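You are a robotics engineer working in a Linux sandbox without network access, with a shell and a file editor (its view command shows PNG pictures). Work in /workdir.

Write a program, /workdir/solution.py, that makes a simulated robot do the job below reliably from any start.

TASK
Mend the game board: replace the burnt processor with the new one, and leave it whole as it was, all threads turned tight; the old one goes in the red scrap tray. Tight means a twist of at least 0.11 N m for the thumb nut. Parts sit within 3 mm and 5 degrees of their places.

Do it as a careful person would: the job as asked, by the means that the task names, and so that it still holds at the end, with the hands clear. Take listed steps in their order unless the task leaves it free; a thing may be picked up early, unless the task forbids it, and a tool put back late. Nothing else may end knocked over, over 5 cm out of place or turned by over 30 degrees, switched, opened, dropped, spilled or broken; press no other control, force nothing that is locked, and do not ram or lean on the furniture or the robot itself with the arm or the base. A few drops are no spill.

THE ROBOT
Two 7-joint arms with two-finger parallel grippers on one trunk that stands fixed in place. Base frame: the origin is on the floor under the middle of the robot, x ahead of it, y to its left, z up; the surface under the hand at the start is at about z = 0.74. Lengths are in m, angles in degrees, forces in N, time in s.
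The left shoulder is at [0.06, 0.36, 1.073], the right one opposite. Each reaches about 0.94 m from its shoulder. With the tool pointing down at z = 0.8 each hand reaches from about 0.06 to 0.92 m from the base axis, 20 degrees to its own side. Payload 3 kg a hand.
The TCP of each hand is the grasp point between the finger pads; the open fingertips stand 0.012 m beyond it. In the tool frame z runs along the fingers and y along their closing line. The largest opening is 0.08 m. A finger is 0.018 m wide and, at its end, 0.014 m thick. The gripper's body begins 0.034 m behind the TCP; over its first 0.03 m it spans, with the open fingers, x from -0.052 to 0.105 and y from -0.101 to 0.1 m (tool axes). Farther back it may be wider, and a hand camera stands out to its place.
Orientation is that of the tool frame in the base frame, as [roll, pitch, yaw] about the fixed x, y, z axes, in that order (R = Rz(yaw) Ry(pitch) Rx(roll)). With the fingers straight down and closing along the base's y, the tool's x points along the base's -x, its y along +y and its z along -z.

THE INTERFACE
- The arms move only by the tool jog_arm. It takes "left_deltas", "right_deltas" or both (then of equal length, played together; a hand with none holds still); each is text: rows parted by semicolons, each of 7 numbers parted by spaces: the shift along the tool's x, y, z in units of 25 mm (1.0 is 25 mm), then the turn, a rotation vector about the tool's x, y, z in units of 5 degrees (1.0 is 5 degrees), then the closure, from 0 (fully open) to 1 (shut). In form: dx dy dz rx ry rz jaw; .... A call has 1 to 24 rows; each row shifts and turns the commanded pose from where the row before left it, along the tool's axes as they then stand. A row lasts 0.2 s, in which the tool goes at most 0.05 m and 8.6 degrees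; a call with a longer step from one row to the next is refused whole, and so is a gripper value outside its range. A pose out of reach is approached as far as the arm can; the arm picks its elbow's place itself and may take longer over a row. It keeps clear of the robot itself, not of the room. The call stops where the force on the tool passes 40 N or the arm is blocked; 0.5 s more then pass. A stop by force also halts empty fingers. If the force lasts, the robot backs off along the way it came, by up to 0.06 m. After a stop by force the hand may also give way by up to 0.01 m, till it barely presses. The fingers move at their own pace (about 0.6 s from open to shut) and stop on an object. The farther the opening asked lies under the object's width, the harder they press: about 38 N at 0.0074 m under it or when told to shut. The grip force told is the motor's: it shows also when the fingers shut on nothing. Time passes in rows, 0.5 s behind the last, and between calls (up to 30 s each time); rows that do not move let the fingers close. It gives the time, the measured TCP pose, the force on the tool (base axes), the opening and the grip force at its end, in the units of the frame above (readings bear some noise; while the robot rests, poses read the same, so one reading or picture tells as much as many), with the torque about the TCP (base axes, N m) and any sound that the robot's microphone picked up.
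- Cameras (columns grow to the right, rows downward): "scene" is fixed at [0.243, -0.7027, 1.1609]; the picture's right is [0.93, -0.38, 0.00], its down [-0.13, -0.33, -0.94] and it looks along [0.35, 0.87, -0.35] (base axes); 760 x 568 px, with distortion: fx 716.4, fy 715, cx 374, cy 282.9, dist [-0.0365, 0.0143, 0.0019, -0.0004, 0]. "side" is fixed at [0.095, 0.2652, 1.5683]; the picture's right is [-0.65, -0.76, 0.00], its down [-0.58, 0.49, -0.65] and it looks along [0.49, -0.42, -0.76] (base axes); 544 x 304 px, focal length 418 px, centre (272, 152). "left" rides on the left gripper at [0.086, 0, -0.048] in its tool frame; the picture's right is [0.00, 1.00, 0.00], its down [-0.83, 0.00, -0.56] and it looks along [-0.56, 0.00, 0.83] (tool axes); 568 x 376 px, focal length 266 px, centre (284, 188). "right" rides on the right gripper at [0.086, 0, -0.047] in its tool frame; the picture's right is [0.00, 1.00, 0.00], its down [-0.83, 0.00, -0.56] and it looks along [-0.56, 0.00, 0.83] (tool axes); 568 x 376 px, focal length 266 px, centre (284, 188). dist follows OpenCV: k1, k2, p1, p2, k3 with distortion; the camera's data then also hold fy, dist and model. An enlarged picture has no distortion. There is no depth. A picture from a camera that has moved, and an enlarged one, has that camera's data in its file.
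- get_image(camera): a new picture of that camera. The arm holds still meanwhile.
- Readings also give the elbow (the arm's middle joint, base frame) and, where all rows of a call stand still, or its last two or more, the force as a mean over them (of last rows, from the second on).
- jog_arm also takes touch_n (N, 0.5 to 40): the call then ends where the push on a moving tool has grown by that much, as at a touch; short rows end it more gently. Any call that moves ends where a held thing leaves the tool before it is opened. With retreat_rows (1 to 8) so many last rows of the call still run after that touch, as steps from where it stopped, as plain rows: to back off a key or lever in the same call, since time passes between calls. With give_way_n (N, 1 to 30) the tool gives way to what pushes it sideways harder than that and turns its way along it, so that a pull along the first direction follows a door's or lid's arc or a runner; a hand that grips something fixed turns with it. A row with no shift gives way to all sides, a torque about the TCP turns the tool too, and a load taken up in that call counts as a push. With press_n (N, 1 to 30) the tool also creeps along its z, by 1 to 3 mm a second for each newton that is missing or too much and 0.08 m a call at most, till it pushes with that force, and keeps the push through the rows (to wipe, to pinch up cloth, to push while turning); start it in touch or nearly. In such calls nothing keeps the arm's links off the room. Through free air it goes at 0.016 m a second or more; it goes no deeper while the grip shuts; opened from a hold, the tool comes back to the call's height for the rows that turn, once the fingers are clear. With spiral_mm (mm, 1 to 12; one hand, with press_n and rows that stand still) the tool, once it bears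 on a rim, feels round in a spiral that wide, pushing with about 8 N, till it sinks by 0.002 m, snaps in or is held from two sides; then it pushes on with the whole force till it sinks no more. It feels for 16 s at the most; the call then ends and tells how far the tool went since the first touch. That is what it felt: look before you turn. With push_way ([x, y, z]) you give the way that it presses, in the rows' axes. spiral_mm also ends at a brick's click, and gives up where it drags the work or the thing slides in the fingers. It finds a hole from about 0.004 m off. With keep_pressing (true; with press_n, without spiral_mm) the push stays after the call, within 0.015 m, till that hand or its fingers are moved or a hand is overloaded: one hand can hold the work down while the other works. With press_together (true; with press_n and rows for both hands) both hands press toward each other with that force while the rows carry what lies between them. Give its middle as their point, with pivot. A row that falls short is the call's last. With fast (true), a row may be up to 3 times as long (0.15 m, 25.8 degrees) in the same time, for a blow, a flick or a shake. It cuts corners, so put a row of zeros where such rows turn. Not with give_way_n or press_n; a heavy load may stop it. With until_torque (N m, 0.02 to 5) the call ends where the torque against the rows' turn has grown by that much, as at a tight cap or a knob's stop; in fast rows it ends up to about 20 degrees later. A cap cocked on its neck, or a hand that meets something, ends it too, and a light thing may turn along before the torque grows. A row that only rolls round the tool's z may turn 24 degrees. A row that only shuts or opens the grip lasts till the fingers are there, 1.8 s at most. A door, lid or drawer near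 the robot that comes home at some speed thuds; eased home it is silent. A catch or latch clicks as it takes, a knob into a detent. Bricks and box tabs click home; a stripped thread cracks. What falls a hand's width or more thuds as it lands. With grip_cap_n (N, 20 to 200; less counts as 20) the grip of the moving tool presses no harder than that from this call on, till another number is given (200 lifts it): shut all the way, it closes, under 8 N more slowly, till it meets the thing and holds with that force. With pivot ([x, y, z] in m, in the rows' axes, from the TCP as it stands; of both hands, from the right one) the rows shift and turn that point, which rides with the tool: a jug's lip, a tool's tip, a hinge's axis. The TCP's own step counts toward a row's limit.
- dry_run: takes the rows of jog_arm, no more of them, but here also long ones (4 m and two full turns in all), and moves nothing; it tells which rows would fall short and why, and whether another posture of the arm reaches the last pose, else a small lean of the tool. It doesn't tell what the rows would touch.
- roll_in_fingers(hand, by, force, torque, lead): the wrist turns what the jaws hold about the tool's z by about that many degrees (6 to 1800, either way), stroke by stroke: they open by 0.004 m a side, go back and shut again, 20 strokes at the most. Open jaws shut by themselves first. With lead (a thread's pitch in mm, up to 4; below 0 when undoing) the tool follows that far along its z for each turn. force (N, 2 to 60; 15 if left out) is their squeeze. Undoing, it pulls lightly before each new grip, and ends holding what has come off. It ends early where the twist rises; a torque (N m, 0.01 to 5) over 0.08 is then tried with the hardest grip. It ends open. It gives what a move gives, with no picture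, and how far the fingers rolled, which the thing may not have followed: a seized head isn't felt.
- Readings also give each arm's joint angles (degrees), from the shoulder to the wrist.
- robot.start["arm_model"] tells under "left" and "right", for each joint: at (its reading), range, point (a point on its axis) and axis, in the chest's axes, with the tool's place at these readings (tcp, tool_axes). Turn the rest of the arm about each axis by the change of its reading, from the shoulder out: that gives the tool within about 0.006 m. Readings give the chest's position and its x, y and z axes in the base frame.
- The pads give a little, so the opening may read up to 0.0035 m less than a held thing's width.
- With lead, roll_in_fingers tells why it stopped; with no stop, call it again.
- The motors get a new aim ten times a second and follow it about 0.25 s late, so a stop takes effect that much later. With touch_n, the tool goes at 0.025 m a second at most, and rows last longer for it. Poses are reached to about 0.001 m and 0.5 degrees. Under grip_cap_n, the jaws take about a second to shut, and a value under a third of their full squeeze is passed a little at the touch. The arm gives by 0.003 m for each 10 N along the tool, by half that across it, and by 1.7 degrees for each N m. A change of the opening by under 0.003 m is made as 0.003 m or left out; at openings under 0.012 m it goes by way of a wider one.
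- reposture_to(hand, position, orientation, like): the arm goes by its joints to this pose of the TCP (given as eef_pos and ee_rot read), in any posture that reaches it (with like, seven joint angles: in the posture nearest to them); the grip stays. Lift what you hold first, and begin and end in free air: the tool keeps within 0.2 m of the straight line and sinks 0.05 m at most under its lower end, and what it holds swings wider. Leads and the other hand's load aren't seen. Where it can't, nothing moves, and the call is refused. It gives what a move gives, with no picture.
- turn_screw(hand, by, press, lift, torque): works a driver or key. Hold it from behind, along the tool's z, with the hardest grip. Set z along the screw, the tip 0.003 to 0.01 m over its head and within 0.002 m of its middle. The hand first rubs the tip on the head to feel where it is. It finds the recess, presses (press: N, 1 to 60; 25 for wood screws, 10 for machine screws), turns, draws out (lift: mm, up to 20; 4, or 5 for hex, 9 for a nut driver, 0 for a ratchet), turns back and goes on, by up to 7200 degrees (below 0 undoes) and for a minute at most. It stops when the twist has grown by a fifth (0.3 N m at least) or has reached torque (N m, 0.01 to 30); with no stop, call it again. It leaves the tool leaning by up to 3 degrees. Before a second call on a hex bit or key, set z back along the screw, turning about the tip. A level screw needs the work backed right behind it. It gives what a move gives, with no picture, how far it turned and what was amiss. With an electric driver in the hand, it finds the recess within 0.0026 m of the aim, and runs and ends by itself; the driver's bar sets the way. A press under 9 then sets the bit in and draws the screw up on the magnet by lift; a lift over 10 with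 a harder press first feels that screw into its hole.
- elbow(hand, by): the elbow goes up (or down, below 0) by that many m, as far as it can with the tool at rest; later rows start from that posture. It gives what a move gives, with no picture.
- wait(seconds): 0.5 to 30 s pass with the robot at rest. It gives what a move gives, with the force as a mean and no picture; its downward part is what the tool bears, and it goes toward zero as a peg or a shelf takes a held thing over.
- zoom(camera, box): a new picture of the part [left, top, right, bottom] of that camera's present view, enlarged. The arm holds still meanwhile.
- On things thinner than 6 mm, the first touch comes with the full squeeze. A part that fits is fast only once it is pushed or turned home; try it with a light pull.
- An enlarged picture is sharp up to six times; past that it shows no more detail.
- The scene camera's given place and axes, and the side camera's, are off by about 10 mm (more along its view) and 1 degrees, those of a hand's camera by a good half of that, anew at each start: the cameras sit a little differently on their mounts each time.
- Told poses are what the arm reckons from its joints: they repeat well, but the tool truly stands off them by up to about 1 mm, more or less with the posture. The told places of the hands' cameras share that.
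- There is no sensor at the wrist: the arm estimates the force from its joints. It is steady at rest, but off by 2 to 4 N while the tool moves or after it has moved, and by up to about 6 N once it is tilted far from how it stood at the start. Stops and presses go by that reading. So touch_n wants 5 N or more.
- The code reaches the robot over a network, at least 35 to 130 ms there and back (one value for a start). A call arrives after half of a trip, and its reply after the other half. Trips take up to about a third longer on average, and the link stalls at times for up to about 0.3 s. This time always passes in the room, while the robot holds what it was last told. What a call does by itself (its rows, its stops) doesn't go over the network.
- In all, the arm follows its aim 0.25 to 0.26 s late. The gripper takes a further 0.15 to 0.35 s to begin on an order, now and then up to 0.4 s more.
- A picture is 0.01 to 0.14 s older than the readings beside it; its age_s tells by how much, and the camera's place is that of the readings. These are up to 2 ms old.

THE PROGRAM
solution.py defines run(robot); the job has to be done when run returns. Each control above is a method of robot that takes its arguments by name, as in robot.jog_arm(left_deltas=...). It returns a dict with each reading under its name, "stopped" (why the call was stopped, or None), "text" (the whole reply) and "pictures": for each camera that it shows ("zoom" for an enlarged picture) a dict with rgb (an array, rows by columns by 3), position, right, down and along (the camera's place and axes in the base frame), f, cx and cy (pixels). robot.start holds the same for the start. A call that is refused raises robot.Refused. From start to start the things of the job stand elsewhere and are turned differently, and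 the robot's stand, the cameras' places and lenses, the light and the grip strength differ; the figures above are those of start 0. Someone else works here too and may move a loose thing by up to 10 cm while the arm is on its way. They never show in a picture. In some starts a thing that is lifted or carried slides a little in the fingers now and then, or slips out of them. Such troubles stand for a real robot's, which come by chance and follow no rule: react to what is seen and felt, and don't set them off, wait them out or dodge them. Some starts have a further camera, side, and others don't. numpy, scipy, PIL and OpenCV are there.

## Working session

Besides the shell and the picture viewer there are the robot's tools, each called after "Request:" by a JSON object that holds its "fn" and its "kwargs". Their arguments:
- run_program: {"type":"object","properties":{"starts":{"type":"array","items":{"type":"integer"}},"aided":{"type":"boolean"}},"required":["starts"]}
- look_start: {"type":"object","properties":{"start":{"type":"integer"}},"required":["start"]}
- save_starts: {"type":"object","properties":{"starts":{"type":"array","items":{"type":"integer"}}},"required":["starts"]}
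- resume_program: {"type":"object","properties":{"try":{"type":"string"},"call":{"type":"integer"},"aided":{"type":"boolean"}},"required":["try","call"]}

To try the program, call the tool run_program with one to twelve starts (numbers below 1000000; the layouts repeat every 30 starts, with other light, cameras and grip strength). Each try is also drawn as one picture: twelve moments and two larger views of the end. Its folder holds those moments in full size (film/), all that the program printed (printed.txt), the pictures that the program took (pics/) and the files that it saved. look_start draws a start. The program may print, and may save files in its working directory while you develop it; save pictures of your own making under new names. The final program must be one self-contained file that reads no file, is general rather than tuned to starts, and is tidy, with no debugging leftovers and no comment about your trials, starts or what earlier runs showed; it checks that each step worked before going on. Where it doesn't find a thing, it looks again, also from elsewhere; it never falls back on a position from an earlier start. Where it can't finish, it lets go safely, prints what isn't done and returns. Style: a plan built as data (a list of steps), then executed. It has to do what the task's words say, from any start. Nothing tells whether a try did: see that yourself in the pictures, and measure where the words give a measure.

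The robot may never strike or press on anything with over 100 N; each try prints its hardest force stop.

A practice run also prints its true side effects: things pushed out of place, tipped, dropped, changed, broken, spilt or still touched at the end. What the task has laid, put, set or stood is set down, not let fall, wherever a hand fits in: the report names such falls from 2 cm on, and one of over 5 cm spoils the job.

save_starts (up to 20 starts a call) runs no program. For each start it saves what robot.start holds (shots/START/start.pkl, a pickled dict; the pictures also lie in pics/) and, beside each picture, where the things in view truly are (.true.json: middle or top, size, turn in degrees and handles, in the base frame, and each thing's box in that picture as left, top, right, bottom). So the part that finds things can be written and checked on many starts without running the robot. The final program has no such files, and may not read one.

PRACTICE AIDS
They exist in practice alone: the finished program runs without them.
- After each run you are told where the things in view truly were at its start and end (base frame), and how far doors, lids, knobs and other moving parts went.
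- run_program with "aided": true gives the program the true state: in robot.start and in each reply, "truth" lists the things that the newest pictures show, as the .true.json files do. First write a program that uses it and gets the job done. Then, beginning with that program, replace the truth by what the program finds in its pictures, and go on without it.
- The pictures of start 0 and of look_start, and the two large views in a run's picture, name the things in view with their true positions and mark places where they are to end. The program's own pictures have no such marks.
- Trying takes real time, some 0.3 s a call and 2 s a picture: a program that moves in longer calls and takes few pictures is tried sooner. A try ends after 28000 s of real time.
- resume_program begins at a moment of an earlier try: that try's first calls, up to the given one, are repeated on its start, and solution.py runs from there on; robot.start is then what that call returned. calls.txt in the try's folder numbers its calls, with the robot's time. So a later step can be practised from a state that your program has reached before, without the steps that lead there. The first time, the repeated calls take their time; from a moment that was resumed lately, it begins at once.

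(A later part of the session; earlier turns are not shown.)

```bash
cd /workdir; cat src/10_shapes.py src/25_boxes.py
```

```text
# --------------------------------------------------------------------------
# Models of the parts, in millimetres, with z = 0 at the foot.  An edge point
# is its place, the normals of the two faces that meet there, its tone and
# when it shows.
# --------------------------------------------------------------------------

# Tones: what the inside of an edge has more of than the outside.
LIGHT = np.array([0.58, 0.58, 0.58])
DARK = -LIGHT
GOLD = np.array([0.62, 0.15, -0.77])
BLUE = np.array([-0.41, -0.41, 0.82])
PALE_BLUE = np.array([0.10, 0.45, 0.89])
RED = np.array([0.72, -0.56, -0.41])
GREEN = np.array([-0.55, 0.80, -0.25])
GREY = -GREEN
ANY = np.zeros(3)

# An edge shows when the camera sees its first face alone, its second alone or both; or the first head on or aslant.
FIRST, SECOND, BOTH, HEAD_ON, ASLANT = 1, 2, 4, 8, 16


def square(dx, dy, x=0.0, y=0.0):
    return [(x + i * dx / 2, y + j * dy / 2) for i, j in ((-1, -1), (1, -1), (1, 1), (-1, 1))]


def cut_square(half, cut):
    return [(cut - half, -half), (half, -half), (half, half), (-half, half), (-half, cut - half)]


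def ring(radius, gap, x=0.0, y=0.0):
    count = 4 * max(3, round(math.pi * radius / gap / 2))
    radius /= math.cos(math.pi / count)
    return [(x + radius * math.cos(a), y + radius * math.sin(a)) for a in np.arange(count) * 2 * math.pi / count]


def outward(start, end):
    run = np.subtract(end, start)
    return np.array([run[1], -run[0], 0]) / np.linalg.norm(run)


def spread(start, end, gap):
    count = max(1, round(math.dist(start, end) / gap))
    return [np.add(start, np.subtract(end, start) * (i + 0.5) / count) for i in range(count)]


def line(start, end, z, tone, gap, when=FIRST | BOTH):
    """An edge of a face that looks up, with the inside on its left."""
    return [(*point, z, 0, 0, 1, *outward(start, end), *tone, when) for point in spread(start, end, gap)]


def outline(corners, z, tone, gap=3, when=FIRST | BOTH):
    return [point for start, end in zip(corners, corners[1:] + corners[:1])
            for point in line(start, end, z, tone, gap, when)]


def underside(edges):
    return [(*point[:5], -1, *point[6:]) for point in edges]


def sides(corners, foot, top, tone, gap=3):
    """The silhouette that the upright faces of a prism make."""
    edges = outline(corners, top, tone, gap, SECOND) + underside(outline(corners, foot, tone, gap, SECOND))
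    for i, corner in enumerate(corners):
        faces = (*outward(corners[i - 1], corner), *outward(corner, corners[(i + 1) % len(corners)]))
        edges += [(*corner, *z, *faces, *tone, FIRST | SECOND) for z in spread([foot], [top], gap)]
    return edges


def block(corners, foot, top, tone, gap):
    """The silhouette of a block of one colour."""
    faces = outline(corners, top, tone, gap, FIRST) + underside(outline(corners, foot, tone, gap, FIRST))
    return faces + sides(corners, foot, top, tone, gap)


class Shape:
    """Edge points of a thing.  Its face, at that height, is searched for on a grid of cells.

    It looks the same when turned by the period, and its underside has no pattern within blank of the middle.
    """

    def __init__(self, edges, face, cell, period, blank=0, fine=()):
        self.fine = np.arange(len(edges) + len(fine)) >= len(edges)
        edges = np.array([*edges, *fine], float)
        self.points, self.first, self.second = edges[:, :3] * MM, edges[:, 3:6], edges[:, 6:9]
        self.tones, self.when = edges[:, 9:12], edges[:, 12].astype(int)
        self.tangents = np.cross(self.first, self.second)
        self.radius = np.hypot(*self.points[:, :2].T).max()
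        self.height = self.points[:, 2].max()
        self.face, self.cell, self.period, self.blank = face * MM, cell * MM, period, blank * MM
        self.usual = self.seen_from((-0.1, -0.03, 0.2), np.eye(4))[2].sum()

    def seen_from(self, eye, pose):
        """The edge points that show, a short step along each with the inside on its left, and their worth."""
        sight = unit(apply(np.linalg.inv(pose), eye) - self.points)
        first, second = ((normals * sight).sum(1) for normals in (self.first, self.second))
        faces = np.array([0, FIRST, SECOND, BOTH])[(first > 0) + 2 * (second > 0)]
        shown = np.flatnonzero(self.when & (faces + np.select([first > 0.58, first > 0], [HEAD_ON, ASLANT])))
        steps = np.where(first[:, None] > 0, MM, -MM) * self.tangents @ pose[:3, :3].T
        worth = np.clip(np.where(first > 0, first, second) / 0.6, 0.1, 1) * ~self.fine
        return shown, steps[shown], worth[shown]

    def middle(self, pose):
        return apply(pose, (0, 0, self.height / 2))


STUDS = ((-20, 20), (20, -20))
FRAME = [(x + 3.5 * math.cos(a), y + 3.5 * math.sin(a))
         for i, (x, y) in enumerate(square(43, 43)) for a in np.radians(180 + 90 * i + np.array([0, 45, 90]))]


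def stud_holes(z):
    return [point for x, y in STUDS for point in outline(ring(2.75, 1, x, y), z, DARK)]


def board_edges():
    edges = outline(square(135.8, 212.3, 0, -20), 14, GREEN, 4)
    edges += outline(square(9.7, 96.1, -63.2, -19.4), 14, GOLD, 2.2)
    chips = [(15.2, 34.4, x, -82.2) for x in (-24, -2, 20, 42)]
    chips += [(23.6, 14.3, -22, 64), (29.6, 14.3, 20, 64), (10.4, 25.6, -46, 0), (10.4, 21.6, 48, -2)]
    for chip in chips:
        edges += outline(square(*chip), 15.2, GREY)
    for x, y in square(124, 200, 0, -20):
        edges += outline(ring(2.65, 1.5, x, y), 15.5, LIGHT)
    return edges + block(square(9, 30, -48, -86), 14, 23, LIGHT, 3)


def connector_edges():
    return [point for y in -66.22 + 4.46 * np.arange(22)
            for point in line((-67, y - 1.2), (-59, y - 1.2), 14, GOLD, 4)
            + line((-59, y + 1.2), (-67, y + 1.2), 14, GOLD, 4)]


def guard_edges():
    def face(z, rings_z):
        rings = [(22.5, z, DARK)] + [(radius, rings_z, LIGHT) for radius in (17.65, 11.7, 5.7)]
        rings += [(radius, rings_z, DARK) for radius in (15.8, 9.85, 3.85)]
        edges = [point for radius, height, tone in rings
                 for point in outline(ring(radius, 2), height, tone, 3, HEAD_ON)]
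        edges += outline(FRAME, z, LIGHT, 2, HEAD_ON) + stud_holes(z)
        edges += outline(FRAME, z, ANY, 1, ASLANT) + outline(ring(22.5, 2), z, ANY, 3, ASLANT)
        return [point for point in edges if min(map(abs, point[:2])) > 1.6]

    return face(6, 6) + underside(face(0, 4.5)) + sides(FRAME, 0, 6, ANY, 1.5)


def fan_edges():
    top = outline(FRAME, 15, ANY, 2) + outline(ring(23.4, 2), 15, DARK) + outline(ring(9.55, 0.5), 14.5, 0.2 * LIGHT)
    below = outline(FRAME, 0, ANY, 2) + outline(ring(23.4, 2), 0, ANY) + outline(ring(8.6, 1.5), 0, ANY)
    return top + stud_holes(15) + underside(below + stud_holes(0)) + sides(FRAME, 0, 15, DARK, 2)


def sink_edges():
    plate = square(50, 50)
    edges = underside(outline(plate, 0, ANY, 4, SECOND | BOTH) + outline(plate, 0, BLUE, 1.2, FIRST) + stud_holes(0))
    for i in range(11):
        x, low, high = 4.85 * (i - 5), -16 if i > 8 else -25, 16 if i < 2 else 25
        edges += line((x + 0.75, low), (x + 0.75, high), 20, PALE_BLUE if i < 10 else ANY, 5)
        edges += line((x - 0.75, high), (x - 0.75, low), 20, PALE_BLUE if i > 0 else ANY, 5)
        edges += 4 * line((x - 0.5, low), (x + 0.5, low), 20, ANY, 1)
        edges += 4 * line((x + 0.5, high), (x - 0.5, high), 20, ANY, 1)
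    fins = [(-25, -25), (15.3, -25), (25, -16), (25, 25), (-15.3, 25), (-25, 16)]
    return edges + [point for point in sides(fins, 0, 20, ANY) if point[2] > 0]


def processor_edges():
    lid, base = cut_square(13.5, 5.7), cut_square(15, 6.2)
    return (outline(lid, 8, ANY, 1.5) + outline([(-12, -7.4), (-7.4, -12), (-4.2, -4.2)], 8, GOLD, 0.6)
            + underside(outline(base, 0, DARK, 4, SECOND) + outline(base, 0, ANY, 1.5))
            + outline(lid, 8, ANY, 4, SECOND))


def nut_edges():
    collar = outline(ring(2.3, 0.4), 0, DARK) + outline(ring(4.2, 1), 0, ANY)
    return outline(ring(2.3, 0.4), 11, DARK) + block(ring(8.6, 1.2), 3, 10.6, GOLD, 1.2) + underside(collar)


def tray_edges():
    walls = [point for point in block(square(96, 100), 0, 16, RED, 4)
             if point[0] < 47.9 or abs(point[1]) > 36 or point[2] < 16]
    return walls + line((48, -35), (48, 35), 30, RED, 4, FIRST)


BOARD = Shape(board_edges(), 15, 2.5, 360, fine=connector_edges())
GUARD = Shape(guard_edges(), 6, 1, 180)
FAN = Shape(fan_edges(), 15, 1, 180)
SINK = Shape(sink_edges(), 20, 1, 180, blank=14)
PROCESSOR = Shape(processor_edges(), 8, 0.8, 360, blank=10)
NUT = Shape(nut_edges(), 11, 0.7, 0)
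TRAY = Shape(tray_edges(), 8, 3, 360)


# --------------------------------------------------------------------------
# Room for the hand.  A box is the matrix that maps the cube from -1 to 1 onto
# it.  The hand's frame is kept upright: in the identity the fingers point
# down and close along y, with the camera on the -x side.
# --------------------------------------------------------------------------

def boxes(*rows):
    """Boxes from rows of length, breadth, bottom, top, x and y, in millimetres."""
    return np.array([pose_at(x * MM, y * MM, (low + high) / 2 * MM)
                     @ np.diag([*np.array([dx, dy, high - low]) * MM / 2, 1])
                     for dx, dy, low, high, x, y in rows])


BENCH_BOX = pose_at(z=TABLE_Z) @ boxes((4000, 4000, -500, 0, 0, 0))
LEAFLET_BOX = pitched(27) @ boxes((100, 600, 0, 330, 50, 0))
BOARD_BOXES = boxes((150, 230, 0, 14, 0, -20), (150, 3, 0, 17, 0, 94), (150, 3, 0, 17, 0, -134),
                    (38, 38, 0, 20, 0, 0), (82, 36, 0, 17, 9, -82), (9, 30, 0, 23, -48, -86),
                    (23, 9, 0, 25, -15, -116), (23, 9, 0, 25, 32, -116), (66, 15, 0, 16, 1, 64),
                    *[(4, 4, 0, 73, *stud) for stud in STUDS])
TRAY_BOXES = boxes((96, 100, 0, 4, 0, 0), (3, 100, 0, 16, -47, 0), (3, 100, 0, 16, 47, 0), (96, 3, 0, 16, 0, -49),
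                   (96, 3, 0, 16, 0, 49), (6, 76, 0, 30, 49, 0))
PAD_BOX = boxes((22, 22, 0, 12, 0, 0))
BODY_BOXES = boxes((40, 202, 34, 55, 0, 0), (62, 202, 55, 105, 0, 0), (23, 90, 43, 80, 41.5, 0),
                   (37, 90, 42, 90, -93.5, 0), (50, 60, 55, 100, -55, 0), (90, 90, 105, 300, 0, 0))


def hand_boxes(shut, opening):
    """The hand, with all that its fingers sweep between two widths."""
    sweep = (opening - shut) / 2 / MM
    fingers = [(18, sweep + thick, low, high, 0, side * (shut / MM + sweep + thick) / 2)
               for thick, low, high in ((15, -12, -2), (20, -2, 10), (27, 10, 34)) for side in (-1, 1)]
    return np.concatenate([boxes(*fingers), BODY_BOXES])


def gaps(first, second):
    """About how far each of the first boxes is from each of the second; below 0 they overlap."""
    first, second = np.broadcast_arrays(first[:, None, :3], second[None, :, :3])
    edges = np.concatenate([first[..., :3], second[..., :3]], -1).swapaxes(-1, -2)
    crossed = np.cross(edges[..., [0, 0, 0, 1, 1, 1, 2, 2, 2], :], edges[..., [3, 4, 5] * 3, :])
    axes = unit(np.concatenate([edges, crossed], -2))
    gap = np.abs(axes @ (first - second)[..., 3:])[..., 0] - np.abs(axes @ edges.swapaxes(-1, -2)).sum(-1)
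    return np.where(np.linalg.norm(axes, axis=-1) > 0.99, gap, -1).max(-1)


def crowding(moving, standing):
    """A cost that grows as the moving boxes come nearer than 3 mm to the standing ones."""
    return 0.3 * (np.maximum(0, 3 - gaps(moving, standing).min(0) / MM) ** 2).sum()


def lowest(some_boxes):
    return (some_boxes[:, 2, 3] - np.abs(some_boxes[:, 2, :3]).sum(1)).min()
```

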